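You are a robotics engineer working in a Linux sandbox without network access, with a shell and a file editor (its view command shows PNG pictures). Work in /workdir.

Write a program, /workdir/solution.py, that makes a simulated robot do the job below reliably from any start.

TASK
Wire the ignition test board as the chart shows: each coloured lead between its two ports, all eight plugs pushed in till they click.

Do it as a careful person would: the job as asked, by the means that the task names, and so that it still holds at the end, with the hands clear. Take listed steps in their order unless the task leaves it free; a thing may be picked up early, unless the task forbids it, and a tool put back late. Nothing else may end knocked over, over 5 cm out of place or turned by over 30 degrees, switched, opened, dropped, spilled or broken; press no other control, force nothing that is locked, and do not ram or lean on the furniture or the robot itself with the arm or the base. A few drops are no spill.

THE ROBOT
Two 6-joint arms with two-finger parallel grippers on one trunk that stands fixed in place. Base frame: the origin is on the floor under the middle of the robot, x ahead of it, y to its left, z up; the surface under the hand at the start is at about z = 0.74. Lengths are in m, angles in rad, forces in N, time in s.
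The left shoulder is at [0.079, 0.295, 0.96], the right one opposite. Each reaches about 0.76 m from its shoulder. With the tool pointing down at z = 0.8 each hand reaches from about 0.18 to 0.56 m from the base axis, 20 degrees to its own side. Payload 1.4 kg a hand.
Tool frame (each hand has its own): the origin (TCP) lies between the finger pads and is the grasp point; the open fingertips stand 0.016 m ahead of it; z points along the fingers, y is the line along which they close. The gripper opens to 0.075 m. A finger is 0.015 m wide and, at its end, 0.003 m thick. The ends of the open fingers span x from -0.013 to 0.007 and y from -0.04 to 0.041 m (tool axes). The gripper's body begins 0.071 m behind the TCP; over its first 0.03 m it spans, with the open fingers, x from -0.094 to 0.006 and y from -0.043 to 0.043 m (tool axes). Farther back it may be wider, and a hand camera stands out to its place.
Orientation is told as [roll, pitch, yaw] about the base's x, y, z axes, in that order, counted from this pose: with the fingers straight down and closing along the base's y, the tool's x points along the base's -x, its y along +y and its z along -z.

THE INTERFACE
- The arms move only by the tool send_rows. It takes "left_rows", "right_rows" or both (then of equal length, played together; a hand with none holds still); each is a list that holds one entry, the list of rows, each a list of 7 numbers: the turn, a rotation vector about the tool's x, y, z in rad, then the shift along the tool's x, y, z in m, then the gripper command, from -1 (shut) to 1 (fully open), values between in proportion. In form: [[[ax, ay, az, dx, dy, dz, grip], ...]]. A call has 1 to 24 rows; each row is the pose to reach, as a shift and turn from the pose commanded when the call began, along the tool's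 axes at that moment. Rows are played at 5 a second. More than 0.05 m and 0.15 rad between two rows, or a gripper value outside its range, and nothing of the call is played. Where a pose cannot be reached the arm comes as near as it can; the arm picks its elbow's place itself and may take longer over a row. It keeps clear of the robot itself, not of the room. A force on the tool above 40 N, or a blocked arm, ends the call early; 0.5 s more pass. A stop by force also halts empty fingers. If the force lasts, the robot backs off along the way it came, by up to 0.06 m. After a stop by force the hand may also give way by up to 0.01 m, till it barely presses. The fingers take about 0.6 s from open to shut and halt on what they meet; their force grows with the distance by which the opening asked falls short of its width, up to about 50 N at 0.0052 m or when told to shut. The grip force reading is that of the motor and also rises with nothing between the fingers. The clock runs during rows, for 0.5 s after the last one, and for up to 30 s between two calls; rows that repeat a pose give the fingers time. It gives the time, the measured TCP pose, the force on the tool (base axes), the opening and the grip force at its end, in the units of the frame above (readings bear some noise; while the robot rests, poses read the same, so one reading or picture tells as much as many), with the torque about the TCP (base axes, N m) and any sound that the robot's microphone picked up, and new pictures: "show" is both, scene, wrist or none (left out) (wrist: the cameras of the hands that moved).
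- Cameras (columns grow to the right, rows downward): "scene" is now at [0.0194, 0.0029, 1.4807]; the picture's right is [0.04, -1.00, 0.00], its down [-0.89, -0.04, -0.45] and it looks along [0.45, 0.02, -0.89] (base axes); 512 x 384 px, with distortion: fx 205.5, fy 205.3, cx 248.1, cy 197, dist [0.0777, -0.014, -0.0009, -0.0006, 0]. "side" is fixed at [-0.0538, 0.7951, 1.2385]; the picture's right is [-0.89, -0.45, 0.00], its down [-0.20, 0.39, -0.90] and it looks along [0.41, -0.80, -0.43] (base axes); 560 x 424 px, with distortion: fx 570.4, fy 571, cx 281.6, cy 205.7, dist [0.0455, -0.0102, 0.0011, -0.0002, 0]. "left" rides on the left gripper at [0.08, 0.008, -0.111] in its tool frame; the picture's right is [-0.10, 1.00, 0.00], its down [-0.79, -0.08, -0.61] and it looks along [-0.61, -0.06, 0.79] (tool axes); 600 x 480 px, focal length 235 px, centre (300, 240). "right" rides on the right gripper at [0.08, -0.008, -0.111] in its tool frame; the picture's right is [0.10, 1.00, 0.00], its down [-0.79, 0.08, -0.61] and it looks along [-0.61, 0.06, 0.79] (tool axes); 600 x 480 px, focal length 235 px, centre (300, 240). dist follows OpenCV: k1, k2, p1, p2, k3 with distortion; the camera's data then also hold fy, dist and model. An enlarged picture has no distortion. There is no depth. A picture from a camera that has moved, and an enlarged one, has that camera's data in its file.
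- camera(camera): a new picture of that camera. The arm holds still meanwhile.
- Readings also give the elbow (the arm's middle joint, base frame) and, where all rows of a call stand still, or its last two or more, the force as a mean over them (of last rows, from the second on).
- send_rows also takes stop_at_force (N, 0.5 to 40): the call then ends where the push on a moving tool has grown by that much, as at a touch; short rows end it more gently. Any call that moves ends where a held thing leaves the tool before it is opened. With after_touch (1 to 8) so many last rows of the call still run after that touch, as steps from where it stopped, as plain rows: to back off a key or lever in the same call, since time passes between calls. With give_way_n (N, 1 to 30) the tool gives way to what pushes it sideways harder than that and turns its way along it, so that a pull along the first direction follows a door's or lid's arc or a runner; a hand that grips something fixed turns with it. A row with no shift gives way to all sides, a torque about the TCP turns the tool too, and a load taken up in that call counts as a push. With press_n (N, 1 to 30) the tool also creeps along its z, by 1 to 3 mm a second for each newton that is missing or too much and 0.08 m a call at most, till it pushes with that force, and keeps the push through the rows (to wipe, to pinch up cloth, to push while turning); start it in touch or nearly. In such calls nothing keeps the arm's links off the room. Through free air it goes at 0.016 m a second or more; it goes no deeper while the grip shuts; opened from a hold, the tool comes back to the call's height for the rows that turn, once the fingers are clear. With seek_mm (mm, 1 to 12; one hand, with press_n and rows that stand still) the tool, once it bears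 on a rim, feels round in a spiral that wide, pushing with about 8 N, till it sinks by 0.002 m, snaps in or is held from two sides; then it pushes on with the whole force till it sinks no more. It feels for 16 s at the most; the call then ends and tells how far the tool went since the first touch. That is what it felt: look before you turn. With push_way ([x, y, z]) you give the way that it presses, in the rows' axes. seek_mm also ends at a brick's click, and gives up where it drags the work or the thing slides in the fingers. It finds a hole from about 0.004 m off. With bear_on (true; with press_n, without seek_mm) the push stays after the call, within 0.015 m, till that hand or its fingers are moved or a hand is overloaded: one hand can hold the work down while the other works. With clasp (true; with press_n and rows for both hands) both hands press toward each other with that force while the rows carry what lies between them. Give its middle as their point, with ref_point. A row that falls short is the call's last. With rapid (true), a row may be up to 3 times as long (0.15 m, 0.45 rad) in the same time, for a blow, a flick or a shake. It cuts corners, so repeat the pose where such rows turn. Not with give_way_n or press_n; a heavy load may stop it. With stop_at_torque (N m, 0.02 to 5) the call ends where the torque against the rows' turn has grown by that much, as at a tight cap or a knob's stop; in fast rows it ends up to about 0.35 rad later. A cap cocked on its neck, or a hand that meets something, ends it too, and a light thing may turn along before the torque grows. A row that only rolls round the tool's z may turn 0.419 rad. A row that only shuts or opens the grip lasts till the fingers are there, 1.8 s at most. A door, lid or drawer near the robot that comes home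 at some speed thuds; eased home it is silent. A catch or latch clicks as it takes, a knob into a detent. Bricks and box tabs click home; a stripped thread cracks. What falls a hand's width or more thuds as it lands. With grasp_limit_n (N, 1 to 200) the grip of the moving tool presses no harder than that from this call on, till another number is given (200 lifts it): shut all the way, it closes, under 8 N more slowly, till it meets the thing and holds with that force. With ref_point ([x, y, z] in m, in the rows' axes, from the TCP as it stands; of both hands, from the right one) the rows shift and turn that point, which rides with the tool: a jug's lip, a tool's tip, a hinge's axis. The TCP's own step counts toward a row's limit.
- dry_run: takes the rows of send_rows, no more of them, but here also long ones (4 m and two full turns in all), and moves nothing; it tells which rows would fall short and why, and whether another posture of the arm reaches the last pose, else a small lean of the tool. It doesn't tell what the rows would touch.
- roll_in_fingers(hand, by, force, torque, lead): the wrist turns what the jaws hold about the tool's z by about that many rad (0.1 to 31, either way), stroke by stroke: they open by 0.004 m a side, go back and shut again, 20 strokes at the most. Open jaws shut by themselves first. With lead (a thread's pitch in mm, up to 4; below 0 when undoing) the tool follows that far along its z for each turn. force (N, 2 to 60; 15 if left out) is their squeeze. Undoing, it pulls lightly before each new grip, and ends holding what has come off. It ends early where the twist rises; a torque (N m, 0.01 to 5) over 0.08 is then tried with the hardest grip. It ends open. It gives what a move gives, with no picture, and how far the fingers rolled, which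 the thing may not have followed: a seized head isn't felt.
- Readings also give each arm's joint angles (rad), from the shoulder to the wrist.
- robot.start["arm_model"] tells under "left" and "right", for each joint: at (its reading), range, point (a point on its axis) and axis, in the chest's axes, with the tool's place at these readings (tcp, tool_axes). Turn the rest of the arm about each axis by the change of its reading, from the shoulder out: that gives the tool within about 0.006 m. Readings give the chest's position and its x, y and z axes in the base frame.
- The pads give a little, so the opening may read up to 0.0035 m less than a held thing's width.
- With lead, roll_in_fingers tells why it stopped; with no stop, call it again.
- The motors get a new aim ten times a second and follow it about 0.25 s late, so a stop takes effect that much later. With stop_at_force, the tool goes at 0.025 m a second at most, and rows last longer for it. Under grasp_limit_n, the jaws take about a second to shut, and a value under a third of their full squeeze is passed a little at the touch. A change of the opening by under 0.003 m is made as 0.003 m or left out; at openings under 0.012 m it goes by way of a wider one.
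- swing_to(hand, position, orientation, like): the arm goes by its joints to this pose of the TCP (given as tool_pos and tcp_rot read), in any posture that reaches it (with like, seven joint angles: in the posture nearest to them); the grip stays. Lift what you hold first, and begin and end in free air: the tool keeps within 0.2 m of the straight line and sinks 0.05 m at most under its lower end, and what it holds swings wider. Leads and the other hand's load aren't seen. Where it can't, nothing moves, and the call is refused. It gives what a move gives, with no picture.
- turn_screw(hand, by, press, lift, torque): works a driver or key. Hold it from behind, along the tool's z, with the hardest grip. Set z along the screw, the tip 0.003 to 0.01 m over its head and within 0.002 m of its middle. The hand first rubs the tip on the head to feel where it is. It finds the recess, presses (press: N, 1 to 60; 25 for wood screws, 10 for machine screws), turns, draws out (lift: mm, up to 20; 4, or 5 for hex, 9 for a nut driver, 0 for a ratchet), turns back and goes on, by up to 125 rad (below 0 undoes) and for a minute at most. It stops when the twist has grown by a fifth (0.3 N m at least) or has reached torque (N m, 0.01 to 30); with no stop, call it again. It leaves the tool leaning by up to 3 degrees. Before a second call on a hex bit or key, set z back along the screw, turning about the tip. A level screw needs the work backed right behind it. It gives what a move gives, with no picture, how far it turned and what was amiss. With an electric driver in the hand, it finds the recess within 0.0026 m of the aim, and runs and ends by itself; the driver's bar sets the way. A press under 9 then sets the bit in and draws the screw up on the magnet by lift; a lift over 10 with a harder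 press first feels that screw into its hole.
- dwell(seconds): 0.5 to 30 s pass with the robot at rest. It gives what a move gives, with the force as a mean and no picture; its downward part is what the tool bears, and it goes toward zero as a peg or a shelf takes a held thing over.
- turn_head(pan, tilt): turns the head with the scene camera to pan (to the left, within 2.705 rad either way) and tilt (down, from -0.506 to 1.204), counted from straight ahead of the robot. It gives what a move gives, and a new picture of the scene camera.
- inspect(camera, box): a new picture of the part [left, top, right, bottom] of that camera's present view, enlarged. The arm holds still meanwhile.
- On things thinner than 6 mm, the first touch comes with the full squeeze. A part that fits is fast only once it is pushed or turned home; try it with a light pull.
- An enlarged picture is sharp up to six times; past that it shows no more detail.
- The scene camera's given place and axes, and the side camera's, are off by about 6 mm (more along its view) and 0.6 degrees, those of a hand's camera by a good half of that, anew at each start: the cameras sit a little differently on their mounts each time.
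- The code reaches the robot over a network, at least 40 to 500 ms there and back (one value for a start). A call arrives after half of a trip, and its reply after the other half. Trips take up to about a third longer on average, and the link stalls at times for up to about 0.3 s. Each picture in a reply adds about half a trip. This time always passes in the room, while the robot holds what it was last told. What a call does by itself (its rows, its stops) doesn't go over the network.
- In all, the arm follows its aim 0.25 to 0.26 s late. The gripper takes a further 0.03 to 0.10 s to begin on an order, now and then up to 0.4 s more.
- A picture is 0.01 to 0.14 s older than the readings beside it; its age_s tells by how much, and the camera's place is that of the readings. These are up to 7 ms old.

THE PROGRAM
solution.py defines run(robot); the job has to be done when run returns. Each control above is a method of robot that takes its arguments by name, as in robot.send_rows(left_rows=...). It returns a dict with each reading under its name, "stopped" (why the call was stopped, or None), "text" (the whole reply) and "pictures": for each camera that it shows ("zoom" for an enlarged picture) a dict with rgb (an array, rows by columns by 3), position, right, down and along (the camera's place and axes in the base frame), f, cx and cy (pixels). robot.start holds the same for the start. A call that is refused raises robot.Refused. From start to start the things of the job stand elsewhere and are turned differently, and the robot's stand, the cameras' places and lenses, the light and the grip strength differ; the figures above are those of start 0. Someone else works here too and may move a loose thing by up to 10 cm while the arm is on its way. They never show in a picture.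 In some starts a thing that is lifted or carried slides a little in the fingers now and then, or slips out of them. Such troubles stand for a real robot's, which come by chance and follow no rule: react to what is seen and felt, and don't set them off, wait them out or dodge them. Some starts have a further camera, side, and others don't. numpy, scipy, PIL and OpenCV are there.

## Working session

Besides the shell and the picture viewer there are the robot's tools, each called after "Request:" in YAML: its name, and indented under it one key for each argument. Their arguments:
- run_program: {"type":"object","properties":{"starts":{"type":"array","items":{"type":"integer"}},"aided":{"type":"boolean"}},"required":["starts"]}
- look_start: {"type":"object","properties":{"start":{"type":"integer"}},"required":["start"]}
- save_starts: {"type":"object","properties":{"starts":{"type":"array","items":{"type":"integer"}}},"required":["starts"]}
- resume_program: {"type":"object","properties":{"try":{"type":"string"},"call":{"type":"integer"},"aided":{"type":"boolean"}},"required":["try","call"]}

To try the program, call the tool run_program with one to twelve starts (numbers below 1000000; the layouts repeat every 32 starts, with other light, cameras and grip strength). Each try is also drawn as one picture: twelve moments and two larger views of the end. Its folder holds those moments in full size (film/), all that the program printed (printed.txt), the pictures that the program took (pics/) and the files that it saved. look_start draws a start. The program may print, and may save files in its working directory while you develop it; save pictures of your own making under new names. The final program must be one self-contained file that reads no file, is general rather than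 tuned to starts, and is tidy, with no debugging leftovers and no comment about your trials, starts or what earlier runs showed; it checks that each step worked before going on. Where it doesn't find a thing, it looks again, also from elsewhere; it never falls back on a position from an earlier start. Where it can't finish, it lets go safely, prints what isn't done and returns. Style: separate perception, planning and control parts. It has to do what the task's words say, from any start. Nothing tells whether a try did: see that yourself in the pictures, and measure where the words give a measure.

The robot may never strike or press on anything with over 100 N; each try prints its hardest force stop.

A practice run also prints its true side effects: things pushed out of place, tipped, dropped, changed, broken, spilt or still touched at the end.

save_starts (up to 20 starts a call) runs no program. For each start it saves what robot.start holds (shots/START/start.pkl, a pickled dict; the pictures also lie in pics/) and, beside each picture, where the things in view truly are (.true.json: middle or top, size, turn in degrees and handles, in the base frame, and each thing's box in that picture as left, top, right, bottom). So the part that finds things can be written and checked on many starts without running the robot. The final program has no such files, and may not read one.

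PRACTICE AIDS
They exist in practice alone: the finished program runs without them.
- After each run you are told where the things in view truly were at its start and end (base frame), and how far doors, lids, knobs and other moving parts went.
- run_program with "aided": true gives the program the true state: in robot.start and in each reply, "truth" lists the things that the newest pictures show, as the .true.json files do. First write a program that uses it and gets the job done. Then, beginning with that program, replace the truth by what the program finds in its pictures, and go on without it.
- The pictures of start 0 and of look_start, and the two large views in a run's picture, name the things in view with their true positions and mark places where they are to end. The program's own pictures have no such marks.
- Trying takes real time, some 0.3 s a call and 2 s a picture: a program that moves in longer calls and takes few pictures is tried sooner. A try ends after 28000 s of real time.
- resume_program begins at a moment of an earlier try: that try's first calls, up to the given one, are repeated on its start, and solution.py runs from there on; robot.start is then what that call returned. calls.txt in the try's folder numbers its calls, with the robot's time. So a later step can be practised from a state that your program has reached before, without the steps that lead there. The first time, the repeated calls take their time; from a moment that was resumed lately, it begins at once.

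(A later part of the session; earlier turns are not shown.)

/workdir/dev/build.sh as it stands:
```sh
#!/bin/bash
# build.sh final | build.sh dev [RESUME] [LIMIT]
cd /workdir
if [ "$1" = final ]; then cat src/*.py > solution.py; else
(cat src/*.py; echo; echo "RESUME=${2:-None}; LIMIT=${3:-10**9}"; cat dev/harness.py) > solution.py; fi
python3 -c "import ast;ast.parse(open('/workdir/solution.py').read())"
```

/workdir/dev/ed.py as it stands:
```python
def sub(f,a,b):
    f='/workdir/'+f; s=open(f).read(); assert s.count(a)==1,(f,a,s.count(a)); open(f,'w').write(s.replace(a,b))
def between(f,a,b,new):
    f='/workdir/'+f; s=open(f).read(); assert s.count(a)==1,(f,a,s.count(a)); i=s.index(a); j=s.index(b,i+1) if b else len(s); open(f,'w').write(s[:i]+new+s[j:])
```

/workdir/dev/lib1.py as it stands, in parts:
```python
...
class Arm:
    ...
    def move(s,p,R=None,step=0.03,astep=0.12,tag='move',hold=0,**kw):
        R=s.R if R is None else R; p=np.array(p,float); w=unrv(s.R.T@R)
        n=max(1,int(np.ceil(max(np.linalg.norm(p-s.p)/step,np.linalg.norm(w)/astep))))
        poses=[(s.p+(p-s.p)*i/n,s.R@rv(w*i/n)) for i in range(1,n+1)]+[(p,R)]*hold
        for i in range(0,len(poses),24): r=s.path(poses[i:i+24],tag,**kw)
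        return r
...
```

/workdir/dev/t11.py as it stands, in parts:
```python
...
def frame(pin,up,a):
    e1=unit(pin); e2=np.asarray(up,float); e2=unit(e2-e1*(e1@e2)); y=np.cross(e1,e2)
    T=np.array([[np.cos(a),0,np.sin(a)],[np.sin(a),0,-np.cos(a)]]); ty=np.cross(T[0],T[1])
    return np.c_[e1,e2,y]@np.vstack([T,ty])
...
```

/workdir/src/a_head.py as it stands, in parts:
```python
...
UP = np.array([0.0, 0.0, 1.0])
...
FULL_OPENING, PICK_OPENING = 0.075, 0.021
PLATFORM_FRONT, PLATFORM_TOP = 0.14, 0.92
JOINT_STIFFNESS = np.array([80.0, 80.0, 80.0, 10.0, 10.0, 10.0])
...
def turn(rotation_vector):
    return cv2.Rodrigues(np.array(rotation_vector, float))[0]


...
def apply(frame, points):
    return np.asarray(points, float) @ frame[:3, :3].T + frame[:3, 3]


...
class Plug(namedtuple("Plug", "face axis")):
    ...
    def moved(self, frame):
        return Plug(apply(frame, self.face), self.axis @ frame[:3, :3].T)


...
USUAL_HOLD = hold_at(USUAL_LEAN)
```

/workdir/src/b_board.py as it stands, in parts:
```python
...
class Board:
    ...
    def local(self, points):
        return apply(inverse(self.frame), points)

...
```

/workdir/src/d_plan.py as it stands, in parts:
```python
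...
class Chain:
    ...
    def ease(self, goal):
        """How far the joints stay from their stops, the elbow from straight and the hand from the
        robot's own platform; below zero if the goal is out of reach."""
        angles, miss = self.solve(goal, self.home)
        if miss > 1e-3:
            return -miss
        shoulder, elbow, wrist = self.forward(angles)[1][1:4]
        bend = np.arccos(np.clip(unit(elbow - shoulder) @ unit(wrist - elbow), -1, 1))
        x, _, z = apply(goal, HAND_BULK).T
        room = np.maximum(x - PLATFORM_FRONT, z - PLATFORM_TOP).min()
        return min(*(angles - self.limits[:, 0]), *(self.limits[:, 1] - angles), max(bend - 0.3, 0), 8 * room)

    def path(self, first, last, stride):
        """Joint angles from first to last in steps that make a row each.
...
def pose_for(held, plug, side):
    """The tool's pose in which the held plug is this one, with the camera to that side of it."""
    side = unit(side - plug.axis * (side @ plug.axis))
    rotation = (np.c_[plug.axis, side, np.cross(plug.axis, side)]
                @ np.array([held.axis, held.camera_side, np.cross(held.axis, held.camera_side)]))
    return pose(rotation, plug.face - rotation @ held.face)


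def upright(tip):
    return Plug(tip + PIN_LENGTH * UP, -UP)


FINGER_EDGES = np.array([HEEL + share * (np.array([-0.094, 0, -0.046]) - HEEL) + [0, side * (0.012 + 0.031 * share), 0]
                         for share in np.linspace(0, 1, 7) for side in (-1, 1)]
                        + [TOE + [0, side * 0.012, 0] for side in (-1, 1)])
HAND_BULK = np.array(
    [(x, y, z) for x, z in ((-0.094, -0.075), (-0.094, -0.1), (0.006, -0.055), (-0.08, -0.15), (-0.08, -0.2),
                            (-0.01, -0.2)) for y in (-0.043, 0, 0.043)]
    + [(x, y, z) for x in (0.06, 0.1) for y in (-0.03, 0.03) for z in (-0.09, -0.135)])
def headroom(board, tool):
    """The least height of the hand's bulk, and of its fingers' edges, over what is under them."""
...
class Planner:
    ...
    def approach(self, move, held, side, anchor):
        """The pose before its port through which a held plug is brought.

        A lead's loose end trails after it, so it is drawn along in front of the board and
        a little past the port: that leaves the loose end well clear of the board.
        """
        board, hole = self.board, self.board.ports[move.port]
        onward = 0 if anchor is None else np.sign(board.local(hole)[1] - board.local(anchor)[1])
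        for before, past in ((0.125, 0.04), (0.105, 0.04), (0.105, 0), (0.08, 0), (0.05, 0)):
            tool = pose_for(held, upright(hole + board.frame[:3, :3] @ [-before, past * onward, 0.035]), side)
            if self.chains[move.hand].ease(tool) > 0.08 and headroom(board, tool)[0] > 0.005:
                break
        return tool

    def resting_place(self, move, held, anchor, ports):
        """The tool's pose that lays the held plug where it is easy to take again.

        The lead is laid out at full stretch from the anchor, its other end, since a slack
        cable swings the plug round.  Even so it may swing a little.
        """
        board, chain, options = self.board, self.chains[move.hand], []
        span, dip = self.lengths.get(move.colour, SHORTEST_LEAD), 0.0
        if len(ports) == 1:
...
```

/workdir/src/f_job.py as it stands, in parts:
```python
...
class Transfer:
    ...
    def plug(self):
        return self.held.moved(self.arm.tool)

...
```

```bash
cd /workdir && python3 - <<'E'
import sys; sys.path.insert(0,'dev')
from ed import *
sub('src/a_head.py','PLATFORM_FRONT, PLATFORM_TOP = 0.14, 0.92','PLATFORM_FRONT, PLATFORM_TOP = 0.172, 0.905')
sub('src/d_plan.py','x, _, z = apply(goal, HAND_BULK).T','x, _, z = apply(goal, np.r_[HAND_BULK, FINGER_EDGES]).T')
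between('src/d_plan.py','        onward = 0 if anchor','    def resting_place','''        ahead = board.frame[:3, :3]
        spots = [(0.08, 0), (0.05, 0)]
        if anchor is not None:
            past = 0.04 * np.sign((hole - anchor) @ ahead[:, 1])
            spots = [(0.125, past), (0.105, past), (0.08, past)] + spots
        for before, past in spots:
            for swivel in (0, 0.4, -0.4, 0.8, -0.8):
                tool = pose_for(held, upright(hole + ahead @ [-before, past, 0.045]), turn(swivel * UP) @ side)
                if self.chains[move.hand].ease(tool) > 0.12 and headroom(board, tool)[0] > 0.002:
                    return tool
        return pose_for(held, upright(hole + 0.06 * UP), side)

''')
sub('dev/plan_all.py','''/{np.degrees(np.arccos(m.grasp.side[2])):.0f}\'''','''/{np.degrees(np.arccos(m.grasp.side[2])):.0f}\'
        if m.port:
            o2=[q.plug.middle for q in sg if q.plug is not m.plug][0]; tl=P.approach(m,S.USUAL_HOLD,P.stands[m.hand,m.port].side,o2); s+=' %.0f'%(B.local(S.USUAL_HOLD.moved(tl).tip)[0]*-1e3)''')
E
dev/build.sh dev; export OMP_NUM_THREADS=1; (python3 dev/plan_all.py $(seq 0 15) > /tmp/a.txt &  python3 dev/plan_all.py $(seq 16 31) > /tmp/b.txt; wait); cat /tmp/a.txt /tmp/b.txt | cut -c1-170
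```

```text
0 [0.43 0.06] | r l L>A 0.1 33/0 80 | w l L>C 0.1 33/0 80 | y r R>E 0.1 33/0 80 | g r R>D 0.6 29/0 105 4s AC1245DE AC1245DE
1 [0.53 0.01] | r l L>A 0.0 33/0 125 | w l L>C 0.1 33/0 125 | y r R>E 0.0 33/0 125 | g r R>D 2.2 25/12 125 4s AC1245DE C1245DE
2 [0.53 0.06] | r l L>A 0.0 33/0 125 | w l L>C 0.0 33/0 125 | y r R>E 1.1 29/6 125 | g r R>D 0.2 33/0 125 4s AC1245DE C1245DE
3 [0.43 0.01] | r l L>A 0.4 33/0 80 | w l L>C 0.1 33/0 80 | y r R>E 0.1 33/0 80 | g r R>D 0.9 29/6 105 3s AC1245DE AC1245DE
4 [0.78 0.12] | r l L>None 12.0 33/0 | w r R>None 12.0 33/0 | y r R>None 12.0 33/0 | g r R>None 12.0 33/0 4s  
5 [0.48 0.06] | r l L>A 0.0 33/0 125 | w l L>C 0.0 33/0 125 | y r R>E 0.1 33/0 125 | g r R>D 2.3 25/12 125 4s AC1245DE C1245DE
6 [ 0.48 -0.04] | r l L>A 0.1 33/0 125 | w l L>C 0.7 29/0 125 | y r R>E 0.0 33/0 125 | g r R>D 0.1 33/0 125 4s AC1245DE AC1245DE
7 [0.48 0.06] | r l L>A 0.0 33/0 125 | w l L>C 0.0 33/0 125 | y r R>E 0.1 33/0 125 | g r R>D 0.9 29/6 125 4s AC1245DE C1245DE
8 [0.43 0.06] | r l L>A 0.1 33/0 80 | w r R>1 2.0 33/6 125 | y r R>E 0.1 33/0 80 | g r R>D 0.2 33/0 105 4s AC1245DE AC1245DE
9 [ 0.53 -0.04] | r l L>A 0.1 33/0 125 | w l L>C 0.1 33/0 125 | y r R>E 0.0 33/0 125 | g r R>D 0.4 29/0 125 4s AC1245D AC1245DE
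10 [0.48 0.01] | r l L>A 0.0 33/0 125 | w l L>C 0.1 33/0 125 | y r R>E 0.0 33/0 125 | g r R>D 0.4 29/0 125 3s AC1245DE AC1245DE
11 [ 0.68 -0.04] | r l L>A 0.0 33/0 125 | w l L>C 0.1 33/0 125 | y r R>E 0.0 33/0 125 | g r R>D 0.2 33/0 125 4s AC12 1245DE
12 [ 0.78 -0.18] | r r R>None 12.8 29/6 | w r R>None 12.4 33/6 | y r R>None 12.0 33/0 | g r R>None 12.9 29/6 4s  
13 [0.53 0.01] | r l L>A 0.0 33/0 125 | w l L>C 0.1 33/0 125 | y r R>E 0.0 33/0 125 | g r R>D 0.9 29/6 125 4s AC1245DE C1245DE
14 [0.53 0.01] | r l L>A 0.0 33/0 125 | w l L>C 0.5 29/0 125 | y r R>E 0.0 33/0 125 | g r R>D 0.9 29/6 125 4s AC1245DE C1245DE
15 [ 0.48 -0.04] | r l L>A 0.1 33/0 125 | w l L>C 0.2 33/0 125 | y r R>E 0.0 33/0 125 | g r R>D 0.1 33/0 125 3s AC1245DE AC1245DE
16 [ 0.78 -0.18] | r r R>None 12.0 33/0 | w r R>None 12.5 29/0 | y r R>None 12.3 29/0 | g r R>None 12.3 29/0 4s  
17 [ 0.48 -0.04] | r l L>A 0.1 33/0 125 | w l L>C 0.2 33/0 125 | y r R>E 0.0 33/0 125 | g r R>D 0.4 29/0 125 3s AC1245DE AC1245DE
18 [0.48 0.01] | r l L>A 0.0 33/0 125 | w l L>C 0.1 33/0 125 | y r R>E 0.0 33/0 125 | g r R>D 1.5 25/6 125 4s AC1245DE AC1245DE
19 [0.53 0.01] | r l L>A 0.0 33/0 125 | w l L>C 0.3 33/0 125 | y r R>E 0.0 33/0 125 | g r R>D 0.3 33/0 125 4s AC1245DE C1245DE
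20 [0.53 0.06] | r l L>A 0.0 33/0 125 | w l L>C 0.0 33/0 125 | y r R>E 1.4 25/6 125 | g r R>D 0.2 33/0 125 4s AC1245DE C1245DE
21 [0.43 0.06] | r l L>A 0.1 33/0 80 | w l L>C 0.1 33/0 80 | y r R>E 0.1 33/0 80 | g r R>D 1.0 29/6 105 4s AC1245DE AC1245DE
22 [0.48 0.01] | r l L>A 0.0 33/0 125 | w l L>C 0.1 33/0 125 | y r R>E 0.0 33/0 125 | g r R>D 0.9 29/6 125 4s AC1245DE AC1245DE
23 [0.53 0.12] | r l L>A 0.0 33/0 125 | w l L>C 0.0 33/0 125 | y l R>4 1.3 33/0 125 | g r R>D 2.3 25/12 125 4s AC1245DE 1245DE
24 [0.53 0.01] | r l L>A 0.0 33/0 125 | w l L>C 0.1 33/0 125 | y r R>E 0.0 33/0 125 | g r R>D 0.1 33/0 125 4s AC1245DE C1245DE
25 [ 0.53 -0.09] | r l L>A 0.1 33/0 125 | w r R>1 0.2 33/0 125 | y r R>E 0.0 33/0 125 | g r R>D 0.8 29/6 125 4s AC1245 AC1245DE
26 [0.53 0.06] | r l L>A 0.0 33/0 125 | w l L>C 0.0 33/0 125 | y r R>E 0.4 29/0 125 | g r R>D 1.0 29/6 125 4s AC1245DE C1245DE
27 [0.53 0.06] | r l L>A 0.0 33/0 125 | w l L>C 0.0 33/0 125 | y r R>E 0.8 33/6 125 | g r R>D 1.7 29/6 125 4s AC1245DE C1245DE
28 [ 0.68 -0.04] | r l L>A 0.0 33/0 125 | w l L>C 0.1 33/0 125 | y r R>E 0.1 33/0 125 | g r R>D 0.5 29/0 125 4s AC12 1245DE
29 [0.53 0.06] | r l L>A 0.0 33/0 125 | w l L>C 0.0 33/0 125 | y r R>E 0.1 33/0 125 | g r R>D 0.9 29/6 125 4s AC1245DE C1245DE
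30 [0.53 0.06] | r l L>A 0.0 33/0 125 | w l L>C 0.5 33/0 125 | y r R>E 0.4 33/0 125 | g r R>D 1.8 29/12 125 4s AC1245DE C1245DE
31 [0.48 0.06] | r l L>A 0.0 33/0 125 | w l L>C 0.0 33/0 125 | y r R>E 0.5 29/0 125 | g r R>D 0.9 29/6 125 4s AC1245DE C1245DE
```

```bash
cd /workdir && cat > dev/sum.sh <<'E'
#!/bin/bash
# sum.sh RUN : short summary of traces
for d in /workdir/runs/$1*; do [ -f $d/trace.txt ] || continue; echo "== $(basename $d) $(grep -E CHOOSE $d/trace.txt | awk '{printf "%s:%s-%s-%s ",$1,substr($4,1,1),substr($5,1,1),$6}')"
grep -E "SETBACK|NOLOC|plug None|fingers None|TXT|Error|REST|stands.*False|PRINT" $d/trace.txt | grep -vE "heard: snap|TXT \['stopped in row [0-9]+ \((left|right) hand\): the arm was blocked; the commanded pose is now the measured one'\]|All eight" | sed 's/; the commanded pose is now the measured one//; s/, approached as far as the arm can//; s/ err\[.*//' | cut -c1-${2:-120} | head -${3:-14}; done
E
dev/build.sh dev; cp solution.py dev/sol025.py
```

```text
(no output)
```

Request:
run_program:
  starts: [0,1,2,3,6,8]
  aided: true

```text
start 0: the program ran to its end; ended at 608 s after 390 calls; force stops 3, the hardest at 46 N; side effects: none; picture: runs/025_start0/film.png
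truly, at the start (base frame, m): red lead middle [0.265, 0.031, 0.742]; red bullet plug middle [0.245, 0.229, 0.746], turned 7.0 degrees; red bullet plug middle [0.285, -0.167, 0.746], turned -174.0 degrees; white lead middle [0.289, 0.057, 0.743]; white bullet plug middle [0.285, 0.215, 0.746], turned 178.0 degrees; white bullet plug middle [0.311, -0.1, 0.746], turned 13.0 degrees; yellow lead middle [0.316, 0.042, 0.742]; yellow bullet plug middle [0.312, 0.241, 0.746], turned 155.0 degrees; yellow bullet plug middle [0.321, -0.156, 0.746], turned 179.0 degrees; green lead middle [0.344, 0.08, 0.742]; green bullet plug middle [0.347, 0.239, 0.746], turned 0.0 degrees; green bullet plug middle [0.341, -0.079, 0.746], turned 13.0 degrees; countershaft middle [0.45, 0.395, 0.795], turned 90.0 degrees; case dowel middle [0.34, 0.4, 0.754], turned 90.0 degrees; thrust washer middle [0.282, 0.4, 0.748], turned 90.0 degrees; shift drum middle [0.4, 0.445, 0.791], turned 90.0 degrees
truly, at the end (base frame, m): red lead middle [0.441, 0.19, 0.885]; red bullet plug middle [0.433, 0.288, 0.787], turned -178.0 degrees; red bullet plug middle [0.433, 0.103, 0.786], turned -132.0 degrees; white lead middle [0.438, 0.173, 0.874]; white bullet plug middle [0.433, 0.212, 0.786], turned -157.0 degrees; white bullet plug middle [0.433, 0.141, 0.786], turned -67.0 degrees; yellow lead middle [0.486, -0.056, 0.85]; yellow bullet plug middle [0.433, 0.027, 0.786], turned -90.0 degrees; yellow bullet plug middle [0.433, -0.157, 0.786], turned -3.0 degrees; green lead middle [0.447, -0.043, 0.874]; green bullet plug middle [0.433, -0.011, 0.787], turned -119.0 degrees; green bullet plug middle [0.433, -0.08, 0.786], turned -10.0 degrees; shift drum middle [0.4, 0.445, 0.791], turned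 90.0 degrees; countershaft middle [0.45, 0.395, 0.795], turned 90.0 degrees; case dowel middle [0.34, 0.45, 0.754], turned 90.0 degrees; main shaft middle [0.5, 0.445, 0.803], turned 90.0 degrees
seated 8 calls 391 setbacks 2 rests 1

start 1: the program ran to its end; ended at 652 s after 487 calls; force stops 0; side effects: none; picture: runs/025_start1/film.png
truly, at the start (base frame, m): red lead middle [0.332, 0.042, 0.742]; red bullet plug middle [0.334, 0.241, 0.746], turned 8.0 degrees; red bullet plug middle [0.33, -0.157, 0.746], turned 179.0 degrees; white lead middle [0.383, -0.002, 0.742]; white bullet plug middle [0.374, 0.157, 0.746], turned -178.0 degrees; white bullet plug middle [0.393, -0.161, 0.746], turned 11.0 degrees; yellow lead middle [0.411, -0.03, 0.742]; yellow bullet plug middle [0.407, 0.169, 0.746], turned 179.0 degrees; yellow bullet plug middle [0.416, -0.229, 0.746], turned 162.0 degrees; green lead middle [0.457, 0.07, 0.742]; green bullet plug middle [0.461, 0.229, 0.746], turned 0.0 degrees; green bullet plug middle [0.453, -0.089, 0.746], turned 10.0 degrees; thrust washer middle [0.382, 0.35, 0.748], turned 90.0 degrees; case dowel middle [0.44, 0.35, 0.754], turned 90.0 degrees; thrust washer middle [0.382, 0.4, 0.748], turned 90.0 degrees; case dowel middle [0.44, 0.4, 0.754], turned 90.0 degrees
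truly, at the end (base frame, m): red lead middle [0.55, 0.137, 0.883]; red bullet plug middle [0.533, 0.238, 0.786], turned -179.0 degrees; red bullet plug middle [0.533, 0.053, 0.786], turned -97.0 degrees; white lead middle [0.554, 0.103, 0.84]; white bullet plug middle [0.533, 0.162, 0.786], turned -171.0 degrees; white bullet plug middle [0.533, 0.091, 0.786], turned -79.0 degrees; yellow lead middle [0.55, -0.105, 0.882]; yellow bullet plug middle [0.533, -0.023, 0.786], turned -99.0 degrees; yellow bullet plug middle [0.533, -0.207, 0.786], turned 0.0 degrees; green lead middle [0.544, -0.094, 0.875]; green bullet plug middle [0.533, -0.061, 0.786], turned -147.0 degrees; green bullet plug middle [0.533, -0.13, 0.786], turned 27.0 degrees; shift drum middle [0.5, 0.395, 0.791], turned 90.0 degrees; blue work t-shirt middle [0.519, -0.407, 0.783], its own corners (two of the hem, then the upper outer ends) [[0.635, -0.441, 0.742], [0.565, -0.299, 0.742], [0.514, -0.329, 0.749], [0.543, -0.449, 0.741]], the middle of its top edge [0.451, -0.303, 0.745], 12% lying open; thrust washer middle [0.382, 0.4, 0.748], turned 90.0 degrees; case dowel middle [0.44, 0.4, 0.754], turned 90.0 degrees
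seated 8 calls 488 setbacks 3 rests 2

start 2: the program ran to its end; ended at 667 s after 575 calls; force stops 0; side effects: none; picture: runs/025_start2/film.png
truly, at the start (base frame, m): red lead middle [0.363, 0.132, 0.742]; red bullet plug middle [0.39, 0.329, 0.746], turned -5.0 degrees; red bullet plug middle [0.336, -0.065, 0.746], turned 170.0 degrees; white lead middle [0.356, 0.011, 0.747]; white bullet plug middle [0.324, 0.167, 0.746], turned -170.0 degrees; white bullet plug middle [0.392, -0.143, 0.746], turned 19.0 degrees; yellow lead middle [0.407, 0.104, 0.744]; yellow bullet plug middle [0.427, 0.302, 0.746], turned 177.0 degrees; yellow bullet plug middle [0.347, -0.082, 0.746], turned -18.0 degrees; green lead middle [0.446, -0.021, 0.742]; green bullet plug middle [0.453, 0.138, 0.746], turned -1.0 degrees; green bullet plug middle [0.439, -0.18, 0.746], turned 9.0 degrees; thrust washer middle [0.382, 0.4, 0.748], turned 90.0 degrees; blue work t-shirt middle [0.518, -0.357, 0.783], its own corners (two of the hem, then the upper outer ends) [[0.635, -0.391, 0.742], [0.565, -0.25, 0.742], [0.514, -0.279, 0.749], [0.543, -0.399, 0.741]], the middle of its top edge [0.451, -0.253, 0.745], 12% lying open; case dowel middle [0.44, 0.4, 0.754], turned 90.0 degrees; thrust washer middle [0.382, 0.45, 0.748], turned 90.0 degrees
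truly, at the end (base frame, m): red lead middle [0.561, 0.188, 0.878]; red bullet plug middle [0.533, 0.288, 0.786], turned -160.0 degrees; red bullet plug middle [0.533, 0.103, 0.786], turned -67.0 degrees; white lead middle [0.537, 0.192, 0.87]; white bullet plug middle [0.533, 0.212, 0.786], turned -68.0 degrees; white bullet plug middle [0.533, 0.141, 0.786], turned -42.0 degrees; yellow lead middle [0.547, -0.077, 0.882]; yellow bullet plug middle [0.533, 0.027, 0.786], turned -170.0 degrees; yellow bullet plug middle [0.533, -0.157, 0.786], turned -66.0 degrees; green lead middle [0.548, -0.04, 0.874]; green bullet plug middle [0.533, -0.011, 0.786], turned -148.0 degrees; green bullet plug middle [0.533, -0.08, 0.786], turned 10.0 degrees; shift drum middle [0.5, 0.445, 0.791], turned 90.0 degrees; thrust washer middle [0.382, 0.45, 0.748], turned 90.0 degrees; thrust washer middle [0.382, 0.4, 0.748], turned 90.0 degrees; case dowel middle [0.44, 0.4, 0.754], turned 90.0 degrees
seated 8 calls 576 setbacks 5 rests 1

start 3: the program ran to its end; ended at 811 s after 658 calls; force stops 1, the hardest at 41 N; side effects: none; picture: runs/025_start3/film.png
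truly, at the start (base frame, m): red lead middle [0.241, 0.077, 0.742]; red bullet plug middle [0.244, 0.276, 0.746], turned 7.0 degrees; red bullet plug middle [0.237, -0.122, 0.746], turned 178.0 degrees; white lead middle [0.284, -0.036, 0.742]; white bullet plug middle [0.279, 0.123, 0.746], turned -180.0 degrees; white bullet plug middle [0.289, -0.195, 0.746], turned 9.0 degrees; yellow lead middle [0.328, 0.003, 0.742]; yellow bullet plug middle [0.329, 0.202, 0.746], turned 177.0 degrees; yellow bullet plug middle [0.327, -0.196, 0.746], turned 161.0 degrees; green lead middle [0.36, 0.035, 0.742]; green bullet plug middle [0.366, 0.194, 0.746], turned -1.0 degrees; green bullet plug middle [0.354, -0.124, 0.746], turned 10.0 degrees; countershaft middle [0.45, 0.345, 0.795], turned 90.0 degrees; case dowel middle [0.34, 0.35, 0.754], turned 90.0 degrees; shift drum middle [0.4, 0.395, 0.791], turned 90.0 degrees; thrust washer middle [0.282, 0.35, 0.748], turned 90.0 degrees
truly, at the end (base frame, m): red lead middle [0.441, 0.142, 0.886]; red bullet plug middle [0.433, 0.238, 0.786], turned 176.0 degrees; red bullet plug middle [0.433, 0.053, 0.786], turned -124.0 degrees; white lead middle [0.472, 0.136, 0.855]; white bullet plug middle [0.433, 0.162, 0.786], turned -140.0 degrees; white bullet plug middle [0.433, 0.091, 0.786], turned 35.0 degrees; yellow lead middle [0.44, -0.094, 0.879]; yellow bullet plug middle [0.433, -0.023, 0.786], turned -135.0 degrees; yellow bullet plug middle [0.433, -0.207, 0.786], turned -6.0 degrees; green lead middle [0.432, -0.093, 0.873]; green bullet plug middle [0.433, -0.061, 0.786], turned -146.0 degrees; green bullet plug middle [0.433, -0.13, 0.786], turned 15.0 degrees; shift drum middle [0.4, 0.395, 0.791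], turned 90.0 degrees; case dowel middle [0.34, 0.4, 0.754], turned 90.0 degrees; blue work t-shirt middle [0.418, -0.407, 0.783], its own corners (two of the hem, then the upper outer ends) [[0.535, -0.441, 0.742], [0.465, -0.3, 0.742], [0.414, -0.329, 0.749], [0.443, -0.449, 0.741]], the middle of its top edge [0.351, -0.303, 0.745], 12% lying open; thrust washer middle [0.282, 0.4, 0.748], turned 90.0 degrees
seated 8 calls 659 setbacks 9 rests 4

start 6: the program ran to its end; ended at 917 s after 843 calls; force stops 0; side effects: ig red lead b on the floor; picture: runs/025_start6/film.png
truly, at the start (base frame, m): red lead middle [0.324, 0.008, 0.742]; red bullet plug middle [0.343, 0.206, 0.746], turned 1.0 degrees; red bullet plug middle [0.306, -0.191, 0.746], turned 174.0 degrees; white lead middle [0.331, -0.097, 0.743]; white bullet plug middle [0.314, 0.059, 0.746], turned -172.0 degrees; white bullet plug middle [0.324, -0.256, 0.746], turned -4.0 degrees; yellow lead middle [0.371, -0.071, 0.742]; yellow bullet plug middle [0.348, 0.125, 0.746], turned 18.0 degrees; yellow bullet plug middle [0.36, -0.27, 0.746], turned 124.0 degrees; green lead middle [0.381, -0.027, 0.744]; green bullet plug middle [0.392, 0.132, 0.746], turned 173.0 degrees; green bullet plug middle [0.355, -0.182, 0.746], turned -9.0 degrees; thrust washer middle [0.332, 0.3, 0.748], turned 90.0 degrees; case dowel middle [0.39, 0.3, 0.754], turned 90.0 degrees; countershaft middle [0.5, 0.295, 0.795], turned 90.0 degrees; shift drum middle [0.45, 0.345, 0.791], turned 90.0 degrees
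truly, at the end (base frame, m): red lead middle [0.143, 0.209, 0.028]; red bullet plug middle [0.301, 0.161, 0.006], turned -132.0 degrees; white lead middle [0.444, 0.075, 0.837]; white bullet plug middle [0.483, 0.112, 0.786], turned -172.0 degrees; white bullet plug middle [0.483, 0.041, 0.787], turned 47.0 degrees; yellow lead middle [0.511, -0.155, 0.877]; yellow bullet plug middle [0.483, -0.073, 0.786], turned -126.0 degrees; yellow bullet plug middle [0.483, -0.257, 0.786], turned 19.0 degrees; green lead middle [0.484, -0.163, 0.873]; green bullet plug middle [0.483, -0.111, 0.786], turned 180.0 degrees; green bullet plug middle [0.483, -0.18, 0.786], turned 22.0 degrees; shift drum middle [0.45, 0.345, 0.791], turned 90.0 degrees; blue work t-shirt middle [0.469, -0.457, 0.783], its own corners (two of the hem, then the upper outer ends) [[0.585, -0.491, 0.742], [0.515, -0.349, 0.742], [0.464, -0.379, 0.749], [0.493, -0.499, 0.741]], the middle of its top edge [0.401, -0.353, 0.745], 12% lying open; case dowel middle [0.39, 0.35, 0.754], turned 90.0 degrees; purple marked gear middle [0.32, 0.56, 0.748], turned 90.0 degrees; thrust washer middle [0.332, 0.35, 0.748], turned 90.0 degrees
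seated 6 calls 844 setbacks 17 rests 6

start 8: the program ran to its end; ended at 509 s after 351 calls; force stops 11, the hardest at 224 N; side effects: none; picture: runs/025_start8/film.png
truly, at the start (base frame, m): red lead middle [0.238, 0.089, 0.743]; red bullet plug middle [0.272, 0.285, 0.746], turned 169.0 degrees; red bullet plug middle [0.226, -0.108, 0.746], turned 5.0 degrees; white lead middle [0.242, 0.067, 0.746]; white bullet plug middle [0.22, 0.223, 0.746], turned -167.0 degrees; white bullet plug middle [0.24, -0.091, 0.746], turned -3.0 degrees; yellow lead middle [0.283, 0.042, 0.742]; yellow bullet plug middle [0.291, 0.241, 0.746], turned 172.0 degrees; yellow bullet plug middle [0.274, -0.156, 0.746], turned 172.0 degrees; green lead middle [0.334, 0.022, 0.742]; green bullet plug middle [0.338, 0.181, 0.746], turned 0.0 degrees; green bullet plug middle [0.331, -0.137, 0.746], turned 10.0 degrees; countershaft middle [0.45, 0.395, 0.795], turned 90.0 degrees; case dowel middle [0.34, 0.4, 0.754], turned 90.0 degrees; thrust washer middle [0.282, 0.4, 0.748], turned 90.0 degrees; shift drum middle [0.4, 0.445, 0.791], turned 90.0 degrees
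truly, at the end (base frame, m): red lead middle [0.235, 0.088, 0.743]; red bullet plug middle [0.27, 0.284, 0.746], turned 166.0 degrees; red bullet plug middle [0.224, -0.11, 0.746], turned 4.0 degrees; white lead middle [0.408, 0.118, 0.806]; white bullet plug middle [0.433, 0.212, 0.786], turned -23.0 degrees; white bullet plug middle [0.36, -0.013, 0.746], turned 159.0 degrees; yellow lead middle [0.285, 0.043, 0.742]; yellow bullet plug middle [0.291, 0.242, 0.746], turned 176.0 degrees; yellow bullet plug middle [0.274, -0.156, 0.746], turned 9.0 degrees; green lead middle [0.447, -0.039, 0.874]; green bullet plug middle [0.433, -0.011, 0.786], turned -136.0 degrees; green bullet plug middle [0.433, -0.08, 0.786], turned 4.0 degrees; blue work t-shirt middle [0.419, -0.357, 0.783], its own corners (two of the hem, then the upper outer ends) [[0.535, -0.391, 0.742], [0.465, -0.249, 0.742], [0.414, -0.279, 0.749], [0.443, -0.399, 0.741]], the middle of its top edge [0.351, -0.253, 0.745], 12% lying open; shift drum middle [0.4, 0.445, 0.791], turned 90.0 degrees; countershaft middle [0.45, 0.395, 0.795], turned 90.0 degrees; main shaft middle [0.5, 0.445, 0.803], turned 90.0 degrees
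seated 3 calls 352 setbacks 20 rests 1
```

```bash
cd /workdir; ls; ls runs | tail -20; wc -l src/*.py; dev/sum.sh 025 160 60
```

```text
dev
pics
runs
shots
solution.py
src
start0
017_start0
018_start0
019_start0
020_start0
021_start0
021_start3
021_start4
021_start7
022_start4
023_start0
023_start1
023_start4
023_start7
024_start1
025_start0
025_start1
025_start2
025_start3
025_start6
025_start8
  147 src/a_head.py
  361 src/b_board.py
  288 src/c_plug.py
  272 src/d_plan.py
  211 src/e_arm.py
  391 src/f_job.py
 1670 total
== 025_start0 10:l-w-C 50:l-w-1 86:l-r-A 123:l-r-2 171:r-r-2 176:l-r-2 208:r-y-E 243:l-y-4 265:r-y-4 300:r-g-D 334:r-g-5 
158 TXT ["left hand out of reach: row 4 (row 4: the arm would meet the robot's body; short by 0.018 m and 0.07 rad)"]
164 TXT ['stopped in row 2 (left hand): the force on the tool passed its limit at 40 N (the readings are from after the stop)']
165 TXT ['stopped in row 4 (left hand): the force on the tool passed its limit at 44 N (the readings are from after the stop)']
166 TXT ['stopped in row 4 (left hand): the force on the tool passed its limit at 46 N (the readings are from after the stop)']
166 SETBACK the plug sticks in port 2
173 SETBACK the red plug was not under the hand
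257 REST [-152.7 46.9 -13.2] [-0.48 0.84 0.26]
== 025_start1 10:l-w-C 79:l-w-1 120:r-g-D 148:l-r-A 184:l-r-2 206:r-r-2 230:l-r-2 270:r-y-E 312:r-y-4 332:r-y-4 374:r-g-D 420:r-g-5 
145 SETBACK could not get the fingers round the green plug
201 TXT ['stopped in row 13 (left hand): the held thing left the tool']
201 SETBACK the left arm was stopped on its way
222 REST [-125.6 -60.9 -12.1] [-0.39 -0.88 0.26]
324 REST [-184.2 30.0 -13.0] [-0.59 0.81 0.09]
418 SETBACK no loose plug was seen within reach
== 025_start2 10:r-g-D 51:l-y-4 92:l-g-5 128:r-y-E 210:r-y-E 215:r-y-E 283:l-w-C 288:r-w-1 330:l-w-C 358:l-w-C 388:l-w-C 457:l-r-A 538:l-r-2 
200 SETBACK the plug did not click
200 REST [-169.3 -226.1 -12.4] [-0.56 -0.62 0.54]
210  stands green False 0
211 TXT ['right hand out of reach: row 12 (row 12: joint 4 at its end (1 is at the shoulder); short by 0.004 m and 0.017 rad)']
211 SETBACK the right arm was stopped on its way
215  stands green False 0.76
284 TXT ['left hand out of reach: row 18 (row 18: joint 4 at its end (1 is at the shoulder); short by 0.006 m and 0.035 rad)']
284 SETBACK the left arm was stopped on its way
355 SETBACK could not get the fingers round the white plug
385 SETBACK could not get the fingers round the white plug
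== 025_start3 10:l-w-C 38:r-w-1 79:l-w-C 107:l-w-C 127:l-w-C 188:r-g-D 229:r-y-E 269:r-y-4 299:l-y-4 335:r-y-4 361:r-g-5 419:r-y-4 441:l-y-4 480:l-r-A 530:l-r-A 538:l-r-2 560:l-r-2 597:l-r-A 607:l-r-A 612:l-r-A 
 26 TXT ["left hand out of reach: row 16 (row 16: the arm would meet the robot's body; short by 0.004 m and 0.105 rad)"]
 26 SETBACK the left arm was stopped on its way
 26 REST [-143.3 90.1 -12.7] [0.00 0.84 0.54]
104 SETBACK could not get the fingers round the white plug
124 plug None 0.23
124 plug None 0.29
124 SETBACK lost sight of the white plug
296 SETBACK could not get the fingers round the yellow plug
327 REST [-155.7 47.7 -14.3] [-0.50 0.86 0.09]
356 TXT ['stopped in row 15 (right hand): the held thing left the tool']
356 SETBACK the right arm was stopped on its way
366 plug None 0.52
433 REST [-154.4 45.4 -13.3] [-0.48 0.84 0.26]
483  NOLOC 
517 TXT ["left hand out of reach: row 4 (row 4: the arm would meet the robot's body; short by 0.034 m and 0.105 rad)", 'stopped in row 4 (left hand): the arm wa
518 TXT ["left hand out of reach: row 3 (row 3: the arm would meet the robot's body; short by 0.006 m and 0.017 rad)"]
519 TXT ["left hand out of reach: row 1 (row 1: the arm would meet the robot's body; short by 0.033 m and 0.122 rad)"]
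523 TXT ['stopped in row 2 (left hand): the force on the tool passed its limit at 41 N (the readings are from after the stop)']
525 SETBACK the left hand does not hold a plug
533 plug None 0.67
535 plug None 0.2
535 plug None 0.21
535 SETBACK lost sight of the red plug
552 REST [-151.4 -51.8 -13.6] [-0.50 -0.86 0.09]
599  NOLOC 
600 plug None 0.76
604 plug None 0.64
604 SETBACK the red plug lies out of reach
609 SETBACK the red plug was not under the hand
== 025_start6 10:r-w-C 149:l-w-C 189:r-w-1 215:l-w-1 232:r-w-1 327:r-w-1 377:l-r-A 475:l-g-5 517:r-g-D 524:r-g-D 612:r-g-D 642:r-g-D 706:r-y-E 756:r-y-4 782:r-y-4 
138 SETBACK the plug did not click
138 REST [-137.8 -202.8 -9.9] [0.09 -0.83 0.54]
146 TXT ['right hand out of reach: row 4 (row 4: joint 4 at its end (1 is at the shoulder); short by 0.034 m and 0.017 rad)']
146 SETBACK the right arm was stopped on its way
207 REST [-136.4 -39.3 -7.3] [-0.59 -0.81 -0.04]
227 SETBACK the left hand does not hold a plug
316 SETBACK the plug did not click
316 REST [-114.3 -49.4 -5.3] [-0.48 -0.83 0.27]
323 TXT ['right hand out of reach: row 2 (row 2: joint 4 at its end (1 is at the shoulder); short by 0.007 m and 0.017 rad)']
323 SETBACK the right arm was stopped on its way
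323 PRINT While clearing off: the right arm was stopped on its way
417 TXT ["left hand out of reach: row 1 (row 1: the arm would meet the robot's body; short by 0.03 m and 0.087 rad)", 'stopped in row 1 (left hand): the arm was
462 SETBACK the plug sits badly in the hand
462 REST [-130.1 222.8 -13.0] [0.09 0.83 0.54]
470 TXT ['heard: thud, thud']
518 TXT ['right hand out of reach: row 10 (row 10: joint 4 at its end (1 is at the shoulder); short by 0.012 m and 0.07 rad)']
518 SETBACK the right arm was stopped on its way
559 TXT ["right hand out of reach: row 6 (row 6: the arm would meet the robot's body; short by 0.035 m and 0.122 rad)", 'stopped in row 6 (right hand): the arm 
599 SETBACK the plug did not click
599 REST [-169.7 -227.9 0.3] [-0.72 -0.64 0.27]
607 TXT ['right hand out of reach: row 4 (row 4: joint 4 at its end (1 is at the shoulder); short by 0.005 m and 0.0 rad)']
607 SETBACK the right arm was stopped on its way
637 SETBACK could not get the fingers round the green plug
675 TXT ["right hand out of reach: row 6 (row 6: the arm would meet the robot's body; short by 0.037 m and 0.14 rad)", 'stopped in row 6 (right hand): the arm w
772 REST [-180.7 28.5 -14.3] [-0.59 0.81 0.09]
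819 SETBACK no loose plug was seen within reach
823 SETBACK no loose plug was seen within reach
827 SETBACK no loose plug was seen within reach
831 SETBACK no loose plug was seen within reach
835 SETBACK no loose plug was seen within reach
839 SETBACK no loose plug was seen within reach
843 SETBACK no loose plug was seen within reach
843 PRINT Not done: red plug in port A, red plug in port 2
== 025_start8 12:r-g-D 72:r-g-5 109:l-w-C 157:l-w-1 162:r-w-1 192:l-w-1 217:r-w-1 231:l-w-1 254:r-w-1 279:r-w-1 284:l-w-1 289:r-w-1 296:l-w-1 301:r-w-1 308:l-w-1 313:r-w-1 333:l-w-1 338:r-w-1 348:l-w-1 
  2 fingers None
 39 TXT ["right hand out of reach: row 4 (row 4: the arm would meet the robot's body; short by 0.007 m and 0.035 rad)", 'stopped in row 5 (right hand): the arm 
 40 TXT ["right hand out of reach: row 4 (row 4: the arm would meet the robot's body; short by 0.02 m and 0.07 rad)"]
 44 TXT ['stopped in row 1 (right hand): the force on the tool passed its limit at 42 N (the readings are from after the stop)']
159 SETBACK the white plug was not under the hand
184 REST [-114.3 -53.3 -9.8] [-0.50 -0.87 -0.04]
214 TXT ['stopped in row 4 (left hand): the force on the tool passed its limit at 40 N (the readings are from after the stop)']
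214 SETBACK the left arm was stopped on its way
227 TXT ['stopped in row 3 (right hand): the force on the tool passed its limit at 40 N (the readings are from after the stop)']
227 SETBACK the right arm was stopped on its way
228 TXT ['right hand out of reach: row 5 (row 5: joint 4 at its end (1 is at the shoulder); short by 0.013 m and 0.0 rad)']
228 SETBACK the right arm was stopped on its way
251 TXT ['stopped in row 4 (left hand): the force on the tool passed its limit at 40 N (the readings are from after the stop)']
251 SETBACK the left arm was stopped on its way
272 TXT ['stopped in row 4 (right hand): the force on the tool passed its limit at 224 N (the readings are from after the stop)']
272 SETBACK the right arm was stopped on its way
273 TXT ['stopped in row 1 (right hand): the force on the tool passed its limit at 46 N (the readings are from after the stop)']
273 SETBACK the right arm was stopped on its way
274 TXT ['stopped in row 1 (right hand): the force on the tool passed its limit at 43 N (the readings are from after the stop)']
274 SETBACK the right arm was stopped on its way
274 PRINT While clearing off: the right arm was stopped on its way
275 TXT ['stopped in row 1 (right hand): the force on the tool passed its limit at 40 N (the readings are from after the stop)']
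275 SETBACK the right arm was stopped on its way
281 SETBACK the white plug was not under the hand
286 SETBACK the white plug was not under the hand
293 TXT ['stopped in row 8 (right hand): the force on the tool passed its limit at 40 N (the readings are from after the stop)']
293 SETBACK the right arm was stopped on its way
298 SETBACK the white plug was not under the hand
305 TXT ['stopped in row 9 (right hand): the force on the tool passed its limit at 40 N (the readings are from after the stop)']
305 SETBACK the right arm was stopped on its way
310 SETBACK the white plug was not under the hand
329 TXT ['stopped in row 4 (right hand): the force on the tool passed its limit at 180 N (the readings are from after the stop)']
329 SETBACK the right arm was stopped on its way
330 TXT ['right hand out of reach: row 5 (row 5: joint 4 at its end (1 is at the shoulder); short by 0.024 m and 0.017 rad)']
330 SETBACK the right arm was stopped on its way
335 SETBACK the white plug was not under the hand
345 SETBACK the white plug lies out of reach
350 SETBACK the white plug was not under the hand
351 PRINT Not done: red plug in port A, red plug in port 2, white plug in port 1, yellow plug in port 4, yellow plug in port E
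```

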